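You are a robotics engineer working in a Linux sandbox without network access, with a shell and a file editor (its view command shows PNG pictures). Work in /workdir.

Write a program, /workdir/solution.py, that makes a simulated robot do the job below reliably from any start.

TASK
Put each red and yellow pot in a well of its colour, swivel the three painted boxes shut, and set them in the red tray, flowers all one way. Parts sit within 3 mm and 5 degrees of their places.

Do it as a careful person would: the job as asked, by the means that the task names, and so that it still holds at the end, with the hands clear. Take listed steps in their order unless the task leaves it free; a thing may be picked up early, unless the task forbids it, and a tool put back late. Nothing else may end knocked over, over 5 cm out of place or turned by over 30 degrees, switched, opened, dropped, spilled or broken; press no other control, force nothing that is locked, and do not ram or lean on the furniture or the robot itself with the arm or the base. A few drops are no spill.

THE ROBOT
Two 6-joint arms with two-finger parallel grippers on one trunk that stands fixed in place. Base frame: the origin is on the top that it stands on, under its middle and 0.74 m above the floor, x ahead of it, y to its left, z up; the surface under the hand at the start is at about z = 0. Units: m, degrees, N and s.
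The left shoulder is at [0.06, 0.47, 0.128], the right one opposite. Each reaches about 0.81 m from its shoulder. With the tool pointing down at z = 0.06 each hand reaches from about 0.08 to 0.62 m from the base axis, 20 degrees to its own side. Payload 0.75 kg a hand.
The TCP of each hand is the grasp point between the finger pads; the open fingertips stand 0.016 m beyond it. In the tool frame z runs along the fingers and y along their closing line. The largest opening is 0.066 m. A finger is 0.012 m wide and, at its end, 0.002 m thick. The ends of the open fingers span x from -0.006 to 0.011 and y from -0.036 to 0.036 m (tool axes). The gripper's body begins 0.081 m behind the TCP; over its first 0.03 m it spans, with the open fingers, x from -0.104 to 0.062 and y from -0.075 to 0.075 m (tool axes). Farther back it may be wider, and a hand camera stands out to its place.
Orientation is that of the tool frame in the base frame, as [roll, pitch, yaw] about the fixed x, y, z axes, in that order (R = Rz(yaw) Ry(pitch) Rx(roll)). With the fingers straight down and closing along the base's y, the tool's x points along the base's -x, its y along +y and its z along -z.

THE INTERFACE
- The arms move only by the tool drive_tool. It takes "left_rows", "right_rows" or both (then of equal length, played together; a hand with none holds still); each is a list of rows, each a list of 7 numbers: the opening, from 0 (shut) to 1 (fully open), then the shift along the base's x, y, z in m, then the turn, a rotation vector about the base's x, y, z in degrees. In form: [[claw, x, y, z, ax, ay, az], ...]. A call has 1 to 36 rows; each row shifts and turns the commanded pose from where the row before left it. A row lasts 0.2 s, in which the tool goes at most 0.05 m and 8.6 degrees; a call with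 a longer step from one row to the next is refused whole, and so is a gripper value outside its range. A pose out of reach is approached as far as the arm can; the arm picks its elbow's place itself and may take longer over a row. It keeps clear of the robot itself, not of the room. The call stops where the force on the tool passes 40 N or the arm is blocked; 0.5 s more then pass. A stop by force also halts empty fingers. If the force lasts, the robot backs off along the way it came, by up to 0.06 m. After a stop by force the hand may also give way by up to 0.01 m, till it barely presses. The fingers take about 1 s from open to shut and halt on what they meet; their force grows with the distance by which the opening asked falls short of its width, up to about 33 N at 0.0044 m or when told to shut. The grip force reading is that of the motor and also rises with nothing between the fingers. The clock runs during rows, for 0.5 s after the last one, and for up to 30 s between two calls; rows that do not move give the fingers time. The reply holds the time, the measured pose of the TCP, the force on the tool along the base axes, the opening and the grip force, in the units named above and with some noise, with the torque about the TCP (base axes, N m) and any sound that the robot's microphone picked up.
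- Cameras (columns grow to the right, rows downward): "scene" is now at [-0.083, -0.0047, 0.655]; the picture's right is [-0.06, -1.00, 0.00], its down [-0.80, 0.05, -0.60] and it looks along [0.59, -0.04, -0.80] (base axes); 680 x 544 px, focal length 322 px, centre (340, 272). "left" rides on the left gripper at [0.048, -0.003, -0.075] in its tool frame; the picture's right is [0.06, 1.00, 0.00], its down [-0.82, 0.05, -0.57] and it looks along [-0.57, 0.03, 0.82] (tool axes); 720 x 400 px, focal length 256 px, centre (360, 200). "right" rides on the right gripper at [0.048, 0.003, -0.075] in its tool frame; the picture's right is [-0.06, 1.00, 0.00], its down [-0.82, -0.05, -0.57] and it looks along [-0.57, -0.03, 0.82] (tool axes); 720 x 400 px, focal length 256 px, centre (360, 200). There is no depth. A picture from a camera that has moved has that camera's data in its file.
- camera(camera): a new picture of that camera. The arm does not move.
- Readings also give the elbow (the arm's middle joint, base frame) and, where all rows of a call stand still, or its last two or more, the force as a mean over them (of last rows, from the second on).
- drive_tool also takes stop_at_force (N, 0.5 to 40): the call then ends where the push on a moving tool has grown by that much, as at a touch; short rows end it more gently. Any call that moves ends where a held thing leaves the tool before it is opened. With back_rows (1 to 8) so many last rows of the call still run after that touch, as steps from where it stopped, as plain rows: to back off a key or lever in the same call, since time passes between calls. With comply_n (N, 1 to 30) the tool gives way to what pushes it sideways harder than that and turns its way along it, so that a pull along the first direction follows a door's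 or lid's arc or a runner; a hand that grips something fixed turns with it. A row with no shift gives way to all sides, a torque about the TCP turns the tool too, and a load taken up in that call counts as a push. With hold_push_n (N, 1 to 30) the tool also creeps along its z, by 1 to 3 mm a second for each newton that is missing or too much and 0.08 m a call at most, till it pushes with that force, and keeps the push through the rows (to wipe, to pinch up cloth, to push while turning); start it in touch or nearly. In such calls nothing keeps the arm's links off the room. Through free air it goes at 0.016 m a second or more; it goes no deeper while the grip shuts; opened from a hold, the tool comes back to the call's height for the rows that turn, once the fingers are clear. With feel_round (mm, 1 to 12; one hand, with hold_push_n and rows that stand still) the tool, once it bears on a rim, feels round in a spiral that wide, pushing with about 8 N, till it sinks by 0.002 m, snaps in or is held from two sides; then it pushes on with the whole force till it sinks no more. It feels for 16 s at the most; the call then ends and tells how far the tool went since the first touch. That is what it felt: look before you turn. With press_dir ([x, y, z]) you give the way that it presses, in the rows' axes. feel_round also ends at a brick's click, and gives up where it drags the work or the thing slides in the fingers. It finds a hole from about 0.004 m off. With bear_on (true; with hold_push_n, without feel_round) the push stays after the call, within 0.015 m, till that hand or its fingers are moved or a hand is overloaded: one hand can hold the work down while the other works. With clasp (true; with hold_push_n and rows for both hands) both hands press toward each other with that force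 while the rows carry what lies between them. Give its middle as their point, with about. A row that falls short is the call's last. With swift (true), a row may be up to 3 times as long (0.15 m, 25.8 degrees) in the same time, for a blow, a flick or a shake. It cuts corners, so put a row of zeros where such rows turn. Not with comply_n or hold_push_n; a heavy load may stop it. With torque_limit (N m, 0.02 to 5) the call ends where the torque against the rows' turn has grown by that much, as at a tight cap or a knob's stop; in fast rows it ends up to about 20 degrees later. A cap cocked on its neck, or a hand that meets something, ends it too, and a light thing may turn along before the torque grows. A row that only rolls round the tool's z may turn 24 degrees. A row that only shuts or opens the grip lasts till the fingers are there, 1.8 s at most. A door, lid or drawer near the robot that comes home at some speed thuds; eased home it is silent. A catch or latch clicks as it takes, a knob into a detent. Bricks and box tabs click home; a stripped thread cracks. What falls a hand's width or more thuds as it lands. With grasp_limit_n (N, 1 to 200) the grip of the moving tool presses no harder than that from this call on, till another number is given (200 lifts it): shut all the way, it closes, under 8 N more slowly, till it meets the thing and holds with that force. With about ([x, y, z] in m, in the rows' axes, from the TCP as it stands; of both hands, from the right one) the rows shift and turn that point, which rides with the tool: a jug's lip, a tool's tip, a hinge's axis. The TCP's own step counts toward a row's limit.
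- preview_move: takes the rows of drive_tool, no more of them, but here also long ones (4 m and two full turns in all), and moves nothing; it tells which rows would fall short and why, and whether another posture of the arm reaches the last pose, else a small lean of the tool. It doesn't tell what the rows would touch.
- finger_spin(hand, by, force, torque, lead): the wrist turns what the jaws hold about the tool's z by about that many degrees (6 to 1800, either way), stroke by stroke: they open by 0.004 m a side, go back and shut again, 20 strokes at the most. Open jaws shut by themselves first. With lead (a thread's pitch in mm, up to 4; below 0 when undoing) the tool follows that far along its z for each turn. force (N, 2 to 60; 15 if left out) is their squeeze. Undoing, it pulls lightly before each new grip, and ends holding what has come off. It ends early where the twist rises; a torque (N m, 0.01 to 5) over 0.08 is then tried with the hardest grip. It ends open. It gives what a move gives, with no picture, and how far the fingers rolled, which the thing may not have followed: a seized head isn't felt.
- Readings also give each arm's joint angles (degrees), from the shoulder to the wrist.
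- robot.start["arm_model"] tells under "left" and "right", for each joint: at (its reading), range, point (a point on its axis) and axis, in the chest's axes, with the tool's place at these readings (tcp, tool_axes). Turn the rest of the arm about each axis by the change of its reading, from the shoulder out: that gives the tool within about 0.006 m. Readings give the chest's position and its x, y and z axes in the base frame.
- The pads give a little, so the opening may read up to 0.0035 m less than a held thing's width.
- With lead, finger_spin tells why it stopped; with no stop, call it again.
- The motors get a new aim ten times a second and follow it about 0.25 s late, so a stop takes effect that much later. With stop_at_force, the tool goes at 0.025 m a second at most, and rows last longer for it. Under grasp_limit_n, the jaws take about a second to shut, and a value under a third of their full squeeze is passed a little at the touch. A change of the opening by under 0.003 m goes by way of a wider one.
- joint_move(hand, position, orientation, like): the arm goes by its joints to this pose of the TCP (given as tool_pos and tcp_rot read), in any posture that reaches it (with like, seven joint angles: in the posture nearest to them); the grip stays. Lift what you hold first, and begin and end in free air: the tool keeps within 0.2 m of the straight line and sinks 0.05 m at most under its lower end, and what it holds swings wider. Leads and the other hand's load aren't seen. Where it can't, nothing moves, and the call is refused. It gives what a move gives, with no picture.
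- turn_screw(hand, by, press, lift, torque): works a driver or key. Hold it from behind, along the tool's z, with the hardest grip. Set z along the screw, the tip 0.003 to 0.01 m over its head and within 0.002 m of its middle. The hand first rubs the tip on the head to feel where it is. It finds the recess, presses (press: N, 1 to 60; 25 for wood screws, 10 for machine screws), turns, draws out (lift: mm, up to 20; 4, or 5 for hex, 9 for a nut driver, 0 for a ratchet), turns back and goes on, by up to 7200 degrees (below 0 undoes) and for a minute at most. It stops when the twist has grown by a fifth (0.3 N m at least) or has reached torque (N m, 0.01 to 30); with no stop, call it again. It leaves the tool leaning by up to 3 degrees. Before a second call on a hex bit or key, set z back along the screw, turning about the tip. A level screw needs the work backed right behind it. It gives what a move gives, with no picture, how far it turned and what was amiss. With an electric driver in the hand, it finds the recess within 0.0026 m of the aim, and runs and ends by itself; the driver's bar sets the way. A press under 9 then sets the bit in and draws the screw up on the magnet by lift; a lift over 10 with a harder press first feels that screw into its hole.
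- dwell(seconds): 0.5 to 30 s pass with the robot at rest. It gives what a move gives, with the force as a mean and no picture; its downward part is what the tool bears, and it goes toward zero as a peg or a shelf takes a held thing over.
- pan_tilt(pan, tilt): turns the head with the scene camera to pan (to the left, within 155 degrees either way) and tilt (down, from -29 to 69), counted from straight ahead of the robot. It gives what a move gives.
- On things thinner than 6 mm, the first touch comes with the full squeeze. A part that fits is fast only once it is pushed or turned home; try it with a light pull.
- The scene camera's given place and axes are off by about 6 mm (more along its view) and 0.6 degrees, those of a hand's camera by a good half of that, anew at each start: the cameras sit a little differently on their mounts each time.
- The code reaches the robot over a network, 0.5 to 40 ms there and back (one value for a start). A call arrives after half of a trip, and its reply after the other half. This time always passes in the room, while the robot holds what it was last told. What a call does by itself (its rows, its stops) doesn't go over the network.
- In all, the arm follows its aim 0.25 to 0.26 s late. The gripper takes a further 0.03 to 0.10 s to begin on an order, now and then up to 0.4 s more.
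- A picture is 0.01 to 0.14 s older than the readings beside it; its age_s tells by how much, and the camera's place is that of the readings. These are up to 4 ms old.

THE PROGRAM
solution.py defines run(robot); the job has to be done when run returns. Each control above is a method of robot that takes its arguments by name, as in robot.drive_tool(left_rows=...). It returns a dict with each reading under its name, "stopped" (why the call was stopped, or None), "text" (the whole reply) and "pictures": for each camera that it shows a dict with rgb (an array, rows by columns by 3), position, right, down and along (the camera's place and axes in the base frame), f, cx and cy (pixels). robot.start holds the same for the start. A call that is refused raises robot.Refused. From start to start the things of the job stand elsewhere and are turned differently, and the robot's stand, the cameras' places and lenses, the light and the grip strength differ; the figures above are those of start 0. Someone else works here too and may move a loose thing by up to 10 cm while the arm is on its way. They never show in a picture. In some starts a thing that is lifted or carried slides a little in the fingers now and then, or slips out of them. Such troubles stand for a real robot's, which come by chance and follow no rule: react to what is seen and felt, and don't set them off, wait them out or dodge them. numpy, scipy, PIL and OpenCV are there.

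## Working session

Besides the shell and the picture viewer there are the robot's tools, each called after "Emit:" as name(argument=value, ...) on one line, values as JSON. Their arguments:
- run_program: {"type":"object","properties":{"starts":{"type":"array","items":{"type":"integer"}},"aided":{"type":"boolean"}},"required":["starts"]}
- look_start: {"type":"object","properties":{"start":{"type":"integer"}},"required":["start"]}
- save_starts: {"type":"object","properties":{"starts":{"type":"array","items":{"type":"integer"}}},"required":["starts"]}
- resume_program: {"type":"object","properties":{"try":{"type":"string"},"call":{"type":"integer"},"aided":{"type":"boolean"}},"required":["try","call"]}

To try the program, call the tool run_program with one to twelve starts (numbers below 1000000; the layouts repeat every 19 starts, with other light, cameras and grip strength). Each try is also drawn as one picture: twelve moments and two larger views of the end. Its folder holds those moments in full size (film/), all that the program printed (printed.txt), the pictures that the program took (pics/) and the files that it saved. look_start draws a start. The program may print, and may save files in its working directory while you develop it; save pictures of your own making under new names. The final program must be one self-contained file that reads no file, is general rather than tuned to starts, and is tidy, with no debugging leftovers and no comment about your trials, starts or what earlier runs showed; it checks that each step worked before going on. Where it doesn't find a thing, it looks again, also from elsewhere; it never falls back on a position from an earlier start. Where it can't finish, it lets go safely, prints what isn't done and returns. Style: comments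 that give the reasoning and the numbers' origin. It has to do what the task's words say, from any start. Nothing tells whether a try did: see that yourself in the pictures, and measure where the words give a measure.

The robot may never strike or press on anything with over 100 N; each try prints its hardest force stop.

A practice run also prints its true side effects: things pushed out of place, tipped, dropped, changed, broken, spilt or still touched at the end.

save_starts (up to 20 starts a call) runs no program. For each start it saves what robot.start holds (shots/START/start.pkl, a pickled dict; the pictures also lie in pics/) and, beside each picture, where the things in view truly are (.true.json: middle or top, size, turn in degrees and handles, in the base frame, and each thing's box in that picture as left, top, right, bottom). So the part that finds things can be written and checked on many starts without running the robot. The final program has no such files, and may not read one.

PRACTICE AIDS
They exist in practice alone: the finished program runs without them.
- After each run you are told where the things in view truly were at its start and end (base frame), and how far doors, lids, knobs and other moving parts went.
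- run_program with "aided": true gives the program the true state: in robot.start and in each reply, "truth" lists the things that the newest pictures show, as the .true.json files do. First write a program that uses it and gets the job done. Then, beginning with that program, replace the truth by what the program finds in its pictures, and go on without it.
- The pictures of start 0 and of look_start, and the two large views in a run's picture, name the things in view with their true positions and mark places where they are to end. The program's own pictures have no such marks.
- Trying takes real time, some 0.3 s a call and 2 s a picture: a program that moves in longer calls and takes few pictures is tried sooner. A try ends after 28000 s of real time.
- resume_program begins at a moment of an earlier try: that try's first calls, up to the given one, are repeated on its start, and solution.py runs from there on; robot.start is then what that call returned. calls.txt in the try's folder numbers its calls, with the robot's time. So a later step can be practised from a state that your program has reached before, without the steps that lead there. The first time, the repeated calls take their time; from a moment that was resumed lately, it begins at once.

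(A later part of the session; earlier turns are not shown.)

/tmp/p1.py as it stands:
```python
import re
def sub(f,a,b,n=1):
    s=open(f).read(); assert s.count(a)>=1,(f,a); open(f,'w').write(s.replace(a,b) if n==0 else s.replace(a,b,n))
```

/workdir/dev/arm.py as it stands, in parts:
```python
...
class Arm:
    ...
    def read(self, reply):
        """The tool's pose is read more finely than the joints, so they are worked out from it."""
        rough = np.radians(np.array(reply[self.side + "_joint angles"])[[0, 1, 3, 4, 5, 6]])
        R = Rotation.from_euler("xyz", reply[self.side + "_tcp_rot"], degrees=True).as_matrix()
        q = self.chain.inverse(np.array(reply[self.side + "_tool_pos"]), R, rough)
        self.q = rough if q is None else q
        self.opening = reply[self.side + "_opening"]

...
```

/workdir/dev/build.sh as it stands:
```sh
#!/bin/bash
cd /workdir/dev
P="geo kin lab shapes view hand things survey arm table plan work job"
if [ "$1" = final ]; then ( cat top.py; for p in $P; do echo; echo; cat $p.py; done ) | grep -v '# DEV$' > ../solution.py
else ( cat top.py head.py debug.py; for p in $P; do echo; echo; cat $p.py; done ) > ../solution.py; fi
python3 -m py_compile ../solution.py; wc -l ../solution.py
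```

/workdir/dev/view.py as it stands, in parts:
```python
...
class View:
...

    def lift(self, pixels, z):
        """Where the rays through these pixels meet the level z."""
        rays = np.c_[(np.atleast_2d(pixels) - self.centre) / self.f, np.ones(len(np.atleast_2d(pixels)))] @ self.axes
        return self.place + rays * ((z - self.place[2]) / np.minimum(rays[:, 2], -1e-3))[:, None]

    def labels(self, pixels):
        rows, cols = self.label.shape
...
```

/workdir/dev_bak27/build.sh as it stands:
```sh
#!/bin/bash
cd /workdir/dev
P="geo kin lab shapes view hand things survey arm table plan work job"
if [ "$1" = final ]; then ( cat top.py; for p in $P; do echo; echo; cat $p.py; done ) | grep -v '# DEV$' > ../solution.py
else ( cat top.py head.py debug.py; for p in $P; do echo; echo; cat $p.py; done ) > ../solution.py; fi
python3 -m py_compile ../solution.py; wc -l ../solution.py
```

```bash
cd /workdir; grep -n "values" solution.py; grep -ln "\.lift(" dev/*.py; sed -n 330,760p solution.py
```

```text
403:def reward(**values):
407:    for name, value in values.items():
2150:        for box in (box for boxes in empty.values() for box in boxes):
dev/t_x.py


def tray_edges(view, R, t):
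    spacing = 0.004 if np.linalg.norm(t) > 0.35 else 0.002      # a hand's camera sees only short pieces, but large
    groups = [("tray", *outline(view, TRAY, TRAY @ R.T + t, spacing)[0], False)]
    for y in POCKET_Y:
        groups.append(("pocket", *along(rectangle(POCKET_HALF, TRAY_TOP, (0.0, y)), 1.5 * spacing), False))
    for x in (-STRIPE_X, STRIPE_X):
        groups.append(("stripe", *along(rectangle(STRIPE_HALF, TRAY_TOP, (x, 0.0)), 2 * spacing), False))
    return groups


def pot_edges(view, R, t, pot):
    """In a well only the rim shows; elsewhere the outline does, and the mouth if it faces the camera."""
    lips = [((name, pot.colour), *along(pot.posed(ring(radius, POT_H, 24)), radius / 3.8), False)
            for name, radius in (("mouth", MOUTH_R), ("lip", RIM_R))]
    if pot.in_well:
        return lips
    foot, mouth = pot.posed(np.array([[0.0, 0.0, 0.0], [0.0, 0.0, POT_H]])) @ R.T + t
    body = pot.posed(POT)
    belly = ("pot", pot.colour), *outline(view, body, body @ R.T + t, 0.0025)[0], False
    return [belly, lips[0]] if unit(foot - mouth) @ unit(mouth) > 0.3 else [belly]


class Fit:
    """Slides a shape's edges onto the picture's. pose(x) gives the shape's (R, t, lid) in the camera's frame;
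    x is sought round the guess, with the spread as its covariance, in rounds of ever shorter reach (px).
    share is the part of the edges that fit, and surprise the squared distance from the guess in spreads."""

    def __init__(self, view, edges, pose, guess, spread, reaches):
        self.x, self.found, self.share, self.merit = np.array(guess, float), 0, 0.0, -np.inf
        self.covariance, self.surprise = spread, 0.0
        prior = np.linalg.inv(spread)
        for reach in reaches:
            if not self.match(view, edges, pose, reach):
                return
            for _ in range(2):
                miss = self.miss(view, pose, self.x)
                J = np.array([self.miss(view, pose, self.x + 1e-5 * e) - miss for e in np.eye(len(guess))]).T / 1e-5
                # Cauchy weights shed wrong edges. Neighbouring edge points err together, by about
                # 0.4 px, so every 5 count as one.
                weight = 1 / (1 + (miss / (0.3 * reach)) ** 2) / (5 * 0.4 ** 2)
                self.covariance = np.linalg.inv(J.T @ (J * weight[:, None]) + prior)
                self.x -= self.covariance @ (J.T @ (weight * miss) + prior @ (self.x - guess))
        self.found = int((np.abs(self.miss(view, pose, self.x)) < 1.0).sum())
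        self.share, self.merit = self.found / self.sought, self.found - 0.5 * (self.sought - self.found)
        self.pose, self.surprise = pose(self.x), (self.x - guess) @ prior @ (self.x - guess)

    def match(self, view, edges, pose, reach):
        """Pair the shape's visible edge points with edges in the picture; false if too few pair up."""
        R, t, lid = pose(self.x)
        rows, self.sought = [], 0
        for kind, points, ways, on_lid in edges(view, R, t, lid):
            if not len(points):
                continue
            a, b = (view.pixel((swivel(p, lid) if on_lid else p) @ R.T + t) for p in (points, points + 1e-4 * ways))
            way = (b - a) / (np.linalg.norm(b - a, axis=1)[:, None] + 1e-12)
            normals = np.c_[-way[:, 1], way[:, 0]]
            open_ = (view.labels(a + 3 * normals) != HIDDEN) & (view.labels(a - 3 * normals) != HIDDEN)
            offset = find_edges(view, a, normals, kind, reach)
            good = open_ & np.isfinite(offset)
            self.sought += int(open_.sum())
            rows.append(np.c_[points, np.full(len(a), on_lid), a + normals * offset[:, None], normals][good])
        self.rows = np.vstack(rows) if rows else np.zeros((0, 8))
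        return len(self.rows) >= 8

    def miss(self, view, pose, x):
        """How far (px) each paired point lies from its edge."""
        R, t, lid = pose(x)
        points = np.where(self.rows[:, 3:4] > 0, swivel(self.rows[:, :3], lid), self.rows[:, :3])
        return ((view.pixel(points @ R.T + t) - self.rows[:, 4:6]) * self.rows[:, 6:8]).sum(1)


def reward(**values):
    """A table of what each colour class counts for at a probe."""
    names = dict(other=OTHER, table=TABLE, wood=WOOD, red=RED, yellow=YELLOW, dark=DARK, white=WHITE)
    table = np.zeros(8, np.float32)
    for name, value in values.items():
        table[names[name]] = value
    return table


def surround(half, top, gap, spacing):
    """Pairs of points beside a block, at its foot and its top: from any side one of a pair is in view."""
    points = along(rectangle(half + gap, 0.0), spacing)[0]
    return np.stack([points, points + [0, 0, top]], 1)


def box_probes(lid, gap):
    """Groups of (points, reward of each colour class there, weight) by which a box is recognised."""
    def clear(points, lid_too):
        flat = points.reshape(len(points), -1)[:, :3]
        local = swivel(flat, -lid) if lid_too else flat
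        return (np.abs(local[:, :2]) > BOX_HALF + 0.6 * gap).any(1)

    wood = reward(wood=1, white=0.6, yellow=0.3, table=-1, red=-0.5)
    beside = reward(wood=-1, white=-0.3, table=1, red=0.6, yellow=0.3, other=0.3, dark=0.2)
    rim = along(rectangle(BOX_HALF - 0.003, BOX_TOP), 0.012)[0]
    cover = np.vstack([along(rectangle(BOX_HALF - 0.003, LID_TOP), 0.012)[0], ring(0.012, LID_TOP, 6, -0.02)])
    around, around_lid = surround(BOX_HALF, BOX_TOP, gap, 0.014), surround(BOX_HALF, LID_TOP, gap, 0.014)
    around_lid[:, 0, 2] = BOX_TOP if lid > 0.5 else 0.0
    around_lid = swivel(around_lid, lid)
    outside = np.vstack([around[clear(around, True)], around_lid[clear(around_lid, False)]])
    groups = [(np.vstack([rim, swivel(cover, lid)])[:, None], wood, 1.0), (outside, beside, 1.0),
              (swivel(ring(0.0065, 0.0, 8) + FLOWER, lid)[:, None], reward(red=1, wood=0.2, white=0.1, table=-1), 0.25)]
    for colour, x in WELL_X.items():
        well = np.vstack([ring(0.012, BOX_TOP, 8, x), ring(0.004, BOX_TOP, 3, x)])
        if lid > 1.9 or (lid > 0.9 and colour == RED):
            paint = dict(red=1, yellow=-1) if colour == RED else dict(red=-1, yellow=1)
            groups.append((well[:, None], reward(wood=0.5, other=0.3, white=0.3, table=-1, **paint), 0.25))
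    return groups


def tray_probes(gap, taken=()):
    """Its red rim, something else round it, and a pale lid over each pocket that is taken."""
    rim = along(rectangle(TRAY_HALF - 0.003, TRAY_TOP), 0.012)[0]
    groups = [(rim[:, None], reward(red=1, wood=0.2, dark=0.2, table=-1), 1.0),
              (surround(TRAY_HALF, TRAY_TOP, gap, 0.012), reward(red=-1, table=1, wood=0.5, other=0.5, dark=0.2), 1.0)]
    for index in taken:
        lid = along(rectangle(BOX_HALF - 0.002, POCKET_FLOOR + LID_TOP, (0.0, POCKET_Y[index])), 0.008)[0]
        groups.append((lid[:, None], reward(wood=1, white=0.8, red=-1, table=-1), 0.5))
    return groups


def pot_probes(colour):
    """A disc of its colour, which ends 4 mm beyond the pot's belly."""
    name, other = ("red", "yellow") if colour == RED else ("yellow", "red")
    inside = np.vstack([ring(0.013, POT_H / 2, 14), ring(0.006, POT_H / 2, 6)])
    outside = np.stack([ring(0.0205, 0.002, 20), ring(0.0205, POT_H - 0.002, 20)], 1)
    return [(inside[:, None], reward(table=-1, white=-0.3, **{name: 1, other: -1}), 1.0),
            (outside, reward(table=1, wood=0.4, other=0.5, dark=0.3, **{name: -1, other: 0.5}), 1.0)]


def rate(view, probes, spots, yaw):
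    """How well the picture shows the probed shape at each of the spots (n, 3): 1 at best, 0 if unseen."""
    total = np.zeros(len(spots))
    middles = (spots - view.place) @ view.axes.T
    for points, table, weight in probes:
        offsets = points @ (view.axes @ rz(yaw)).T
        total += weight * table[view.labels(view.pixel(middles[:, None, None] + offsets))].max(2).mean(1)
    return total / sum(weight for _, _, weight in probes)


def search(view, probes, spots, yaws):
    """For every spot the best rating and the yaw that gives it."""
    ratings = np.array([rate(view, probes, spots, yaw) for yaw in yaws])
    return ratings.max(0), np.asarray(yaws)[ratings.argmax(0)]


def grid(centre, radius, spacing, z=0.0):
    """Evenly spaced spots within a circle."""
    steps = np.arange(-int(radius / spacing), int(radius / spacing) + 1) * spacing
    offsets = np.stack(np.meshgrid(steps, steps), -1).reshape(-1, 2)
    offsets = offsets[np.linalg.norm(offsets, axis=1) <= radius + 1e-9]
    return np.c_[offsets + centre[:2], np.full(len(offsets), z)]


# ---- The hand ----

# The fingers in the tool's frame, measured in the hand cameras' pictures: their ends, and how
# their edges run per metre of height above the end.
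TIP_Z, TIP_NEAR, TIP_FAR, TIP_THICK = 0.016, 0.0088, -0.0017, 0.002
TIP = np.array([(TIP_NEAR + TIP_FAR) / 2, 0.0, TIP_Z])      # midway between the fingertips
OUTER_EDGE, INNER_EDGE = np.array([0.21, 0.42, -1.0]), np.array([-0.365, 0.10, -1.0])


def finger_outline(opening, side):
    """One finger's contour as its camera sees it, from the knuckle round the tip and back."""
    near, far = np.array([TIP_NEAR, opening / 2, TIP_Z]), np.array([TIP_FAR, opening / 2, TIP_Z])
    knuckle = near + [0, 0.0005, 0] + 0.054 * OUTER_EDGE
    points = [knuckle + [0, 0.08, 0], knuckle, near + [0, 0.0005, 0], near, far, far + 0.085 * INNER_EDGE,
              far + 0.085 * INNER_EDGE + [0, 0.2, 0]]
    return np.array(points) * [1, side, 1]


def locate_mount(view, place, axes, opening):
    """The hand camera's true place in the tool's frame, from the open fingertips in its picture."""
    light = cv2.GaussianBlur(view.rgb.max(2), (0, 0), 0.7)
    points, normals = [], []
    for side in (-1, 1):
        _, knuckle, outer, near, far, root, _ = finger_outline(opening, side)
        for a, b in ((outer + 0.25 * (knuckle - outer), outer), (near, far), (far, far + 0.15 * (root - far))):
            line = a + (b - a) * np.linspace(0.1, 0.9, 12)[:, None]
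            way = unit(np.diff(view.pixel((np.array([a, b]) - place) @ axes.T), axis=0)[0])
            points.append(line)
            normals.append(np.tile(side * np.array([-way[1], way[0]]), (12, 1)))
    points, normals = np.vstack(points), np.vstack(normals)

    def contrast(shifts, gap):
        at = view.pixel((points - place - shifts[:, None]) @ axes.T)
        outside, inside = (map_coordinates(light, (at + s * gap * normals)[..., ::-1].transpose(2, 0, 1), order=1)
                           for s in (1, -1))
        return np.tanh(np.log((outside + 5) / (inside + 5)) / 1.5).mean(1)

    best = np.zeros(3)
    for radius, gap in ((0.012, 3.0), (0.002, 1.2), (0.0004, 0.8)):     # the mount is off by a few millimetres
        steps = np.linspace(-radius, radius, 17)
        shifts = best + np.stack(np.meshgrid(steps, steps, steps), -1).reshape(-1, 3)
        best = shifts[contrast(shifts, gap).argmax()]
    return place + best


@functools.lru_cache(maxsize=64)
def finger_points(millimetres):
    """Points on the outside of both fingers at this opening."""
    points = []
    for h in (0.0, 0.006, 0.012, 0.02, 0.03, 0.045, 0.06, 0.08):
        near, far = TIP_NEAR - TIP[0] + OUTER_EDGE[0] * h, TIP_FAR - TIP[0] + INNER_EDGE[0] * h
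        inner = millimetres / 2000
        outer = inner + TIP_THICK + min(OUTER_EDGE[1] * h, 0.024)       # the flare ends at the knuckle
        points += [(x, side * y, -h) for side in (-1, 1)
                   for x, y in ((near, outer), (0.0, outer), (far, outer), (near, inner), (far, inner))]
    return np.array(points)


# The gripper's body within the spans that the task gives, split up as the other hand's camera shows
# it: the rail, the camera, the bracket opposite the camera, and the wrist.
HAND_BODY = np.vstack([along(rectangle(np.array(half), -h, (x, 0.0)), 0.028)[0] for half, h, x in [
    ((0.035, 0.078), 0.095, 0.0), ((0.035, 0.078), 0.125, 0.0), ((0.018, 0.025), 0.082, 0.044),
    ((0.04, 0.04), 0.097, -0.068), ((0.05, 0.045), 0.135, -0.09),
    ((0.045, 0.045), 0.19, 0.0), ((0.045, 0.045), 0.25, 0.0)]])


def hand_points(opening):
    """Points on the outside of a hand, from its fingertips in the tool's axes."""
    return np.vstack([finger_points(int(round(opening * 1000))), HAND_BODY])


# ---- The things of the job ----

class Thing:
    """A part of the job: the middle of its foot, its turn about the vertical and, for a box, its lid's angle."""
    round, on_tray = False, False
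    yaw_spread = 0.1        # how well its yaw is guessed before an edge fit
    handicap = 0            # by how many edge points its fit must beat a likelier guess

    def __init__(self, at, yaw=0.0, lid=0.0):
        self.at, self.yaw, self.lid = np.array(at, float), yaw, lid

    def world(self, points):
        return points @ rz(self.yaw).T + self.at

    def local(self, points):
        return (points - self.at) @ rz(self.yaw)

    def moved(self, at, yaw=None, lid=None):
        """A copy that stands elsewhere."""
        other = copy.copy(self)
        Thing.__init__(other, at, self.yaw if yaw is None else yaw, self.lid if lid is None else lid)
        return other

    def following(self, before, after):
        """This thing as it would stand if it went along with another, from before to after."""
        return self.moved(after.world(before.local(self.at)), self.yaw + after.yaw - before.yaw)

    def apart(self, other):
        return np.linalg.norm(self.at[:2] - other.at[:2])

    def clear_of(self, others, distance):
        return all(self.apart(other) > distance for other in others)

    def facing(self, view):
        return self

    def hide_in(self, view, margin):
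        for solid in self.solids():
            seen = (self.world(solid) - view.place) @ view.axes.T
            if seen[:, 2].min() > 0.02:
                pixels = view.pixel(seen)
                view.hide(pixels[hull(pixels)], margin)


class Box(Thing):
    name, width = "box", 2 * BOX_HALF[1]
    least_share = 0.5       # of its edges must fit; shadows and neighbours may spoil the rest

    def __init__(self, at, yaw=0.0, lid=0.0):
        super().__init__(at, yaw, lid)
        # Only a close look with a hand's camera makes a box count as filled, shut or seated.
        self.filled, self.shut, self.seated = {RED: False, YELLOW: False}, False, False
        self.checked = True                             # false while it is unknown what its wells hold
        self.confirmed = False                          # seen seated since a hand was last among the pockets
        self.pocket = None                              # the pocket that it is in or over
        self.on_tray = False

    def probes(self, gap):
        return box_probes(self.lid, gap)

    def edges(self, view, R, t, lid):
        return box_edges(view, R, t, lid, self.pocket is not None)

    def solids(self):
        return [BODY, swivel(LID, self.lid)]

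    def skin(self):
        """Points round its underside."""
        foot = np.vstack([along(rectangle(BOX_HALF, 0.0), 0.016)[0], rectangle(BOX_HALF, 0.0)])
        return np.vstack([foot, swivel(foot + BOX_TOP * UP, self.lid)])

    def blocks(self):
        """What the hands must keep clear of: (middle, yaw, half sizes, rounding, top)."""
        return [(self.at, self.yaw, BOX_HALF, 0.0, self.at[2] + BOX_TOP),
                (self.world(swivel(np.zeros(3), self.lid)), self.yaw + self.lid, BOX_HALF, 0.0, self.at[2] + LID_TOP)]

    def facing(self, view):
        """A shut box has the same outline both ways round; the flower tells which is right."""
        petals = ring(0.008, 0.0, 16) + FLOWER
        if self.lid < 0.15 and view.redness(self.world(petals * [-1, 1, 1])) > view.redness(self.world(petals)) + 0.05:
            return self.moved(self.at, wrap(self.yaw + np.pi))
        return self

    def well(self, colour, z):
        return self.world(np.array([WELL_X[colour], 0.0, z]))


class Tray(Thing):
    name, least_share = "tray", 0.45
    taken = ()                          # the pockets that hold a box

    def probes(self, gap):
        return tray_probes(gap, self.taken)

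    def edges(self, view, R, t, lid):
        return tray_edges(view, R, t)

    def solids(self):
        return [TRAY]

    def blocks(self):
        return [(self.at, self.yaw, TRAY_HALF, 0.0, TRAY_TOP)]

    def pocket(self, index):
        return self.world(np.array([0.0, POCKET_Y[index], POCKET_FLOOR]))


class Pot(Thing):
    """A pot that has been dropped may lie on its side (one quarter turn from upright, its mouth toward its yaw)
    or stand on its head (two)."""
    round, width, least_share = True, 2 * POT_R, 0.55

    def __init__(self, at, colour, quarters=0, yaw=0.0, in_well=False):
        super().__init__(at, yaw)
        self.colour, self.quarters, self.in_well, self.name = colour, quarters, in_well, COLOUR_NAME[colour] + " pot"
        self.middle = np.array([0.0, 0.0, POT_R if quarters == 1 else POT_H / 2])
        self.yaw_spread, self.handicap = (0.1, 6) if quarters == 1 else (1e-4, 0)

    def posed(self, points):
        return (points - [0.0, 0.0, POT_H / 2]) @ turn([0.0, self.quarters * np.pi / 2, 0.0]).T + self.middle

    def probes(self, gap):
        return pot_probes(self.colour)

    def edges(self, view, R, t, lid):
        return pot_edges(view, R, t, self)

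    def solids(self):
        return [self.posed(POT)]

    def skin(self):
        return ring(POT_R, 0.0, 10)

    def blocks(self):
        return [(self.at, 0.0, np.zeros(2), POT_R, self.at[2] + 2 * self.middle[2])]


# ---- Finding things on the table ----

# The table is mapped in cells of 4 mm, as far as the arms reach and the leaflets stand.
CELL = 0.004
MAP_X, MAP_Y = np.arange(-0.06, 0.92, CELL), np.arange(-0.72, 0.72, CELL)
CELLS = np.stack(np.meshgrid(MAP_X, MAP_Y, [0.0], indexing="ij"), -1)[:, :, 0]
LEVEL = 0.02                    # height of one layer of the obstacle map
LEAFLET_LEAN = 0.5              # the leaflets recede by 0.6 m per metre of height; a little less is assumed


def cell_of(points):
    return (np.clip(np.rint((points[..., 0] - MAP_X[0]) / CELL), 0, len(MAP_X) - 1).astype(int),
            np.clip(np.rint((points[..., 1] - MAP_Y[0]) / CELL), 0, len(MAP_Y) - 1).astype(int))


def distance_to(mask):
    return cv2.distanceTransform((~mask).astype(np.uint8), cv2.DIST_L2, 5) * CELL


def find_backdrop(view):
    """Cells behind the foot of a leaflet or the wall: there the table is covered over at least
    0.12 by 0.26 m, which is more than any part of the job covers."""
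    covered = (view.labels(view.project(CELLS)) != TABLE) & (CELLS[..., 0] > 0.3)
    size = (int(0.26 / CELL) | 1, int(0.12 / CELL) | 1)
    core = cv2.blur(covered.astype(np.float32), size) > 0.985
    return covered & (cv2.dilate(core.astype(np.uint8), np.ones(size[::-1], np.uint8)) > 0)


def swept(view):
    """Cells where no pot stands, because it would cover cloth that the picture shows."""
    return cv2.blur((view.labels(view.project(CELLS + [0, 0, POT_H / 2])) == TABLE).astype(np.float32), (5, 5)) > 0.2


def peaks(ratings, spots, apart, count):
    """Indices of the best-rated spots that lie apart from each other."""
    chosen, ratings = [], ratings.copy()
    while len(chosen) < count and len(ratings) and ratings.max() > 0:
        chosen.append(ratings.argmax())
        ratings[np.linalg.norm(spots - spots[chosen[-1]], axis=1) < apart] = 0
    return chosen


def spots_showing(view, allowed, classes, z, radius, share, step):
    """Allowed cells round which, at this height, at least the given share has these colours."""
    shown = among(view.labels(view.project(CELLS + [0, 0, z])), classes).astype(np.float32)
    good = allowed & (cv2.blur(shown, (int(2 * radius / CELL) | 1,) * 2) >= share)
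    return CELLS[::step, ::step][good[::step, ::step]]


def polish(view, thing, radius, turn_range):
    """The best-rated place and turn near those of the thing, and that rating."""
    spots = grid(thing.at, radius, radius / 4, thing.at[2])
    turns = np.linspace(-turn_range, turn_range, 7 if turn_range else 1)
    ratings, yaws = search(view, thing.probes(view.fringe()), spots, thing.yaw + turns)
    best = ratings > ratings.max() - 0.02
    return thing.moved(spots[best].mean(0), yaws[best].mean()), ratings.max()


def likely(view, thing, radius, turn_range, count):
    """Several well-rated places and turns near those of the thing, as (rating, thing), the best first."""
    spots = grid(thing.at, radius, 0.004, thing.at[2])
    turns = [0.0] if thing.round else np.linspace(-turn_range, turn_range, 5 + 2 * int(turn_range / 0.1))
    ratings, yaws = search(view, thing.probes(view.fringe()), spots, thing.yaw + np.array(turns))
    return [(ratings[k], thing.moved(spots[k], yaws[k])) for k in peaks(ratings, spots, 0.006, count)]
```

```bash
cd /workdir/dev; cat > /tmp/e2.py <<'E'
exec(open('/tmp/p1.py').read())
sub('view.py', '''    def lift(self, pixels, z):
        """Where the rays through these pixels meet the level z."""
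        rays = np.c_[(np.atleast_2d(pixels) - self.centre) / self.f, np.ones(len(np.atleast_2d(pixels)))] @ self.axes
        return self.place + rays * ((z - self.place[2]) / np.minimum(rays[:, 2], -1e-3))[:, None]

''', '')
E
python3 /tmp/e2.py; ./build.sh
```

```text
2355 ../solution.py
```

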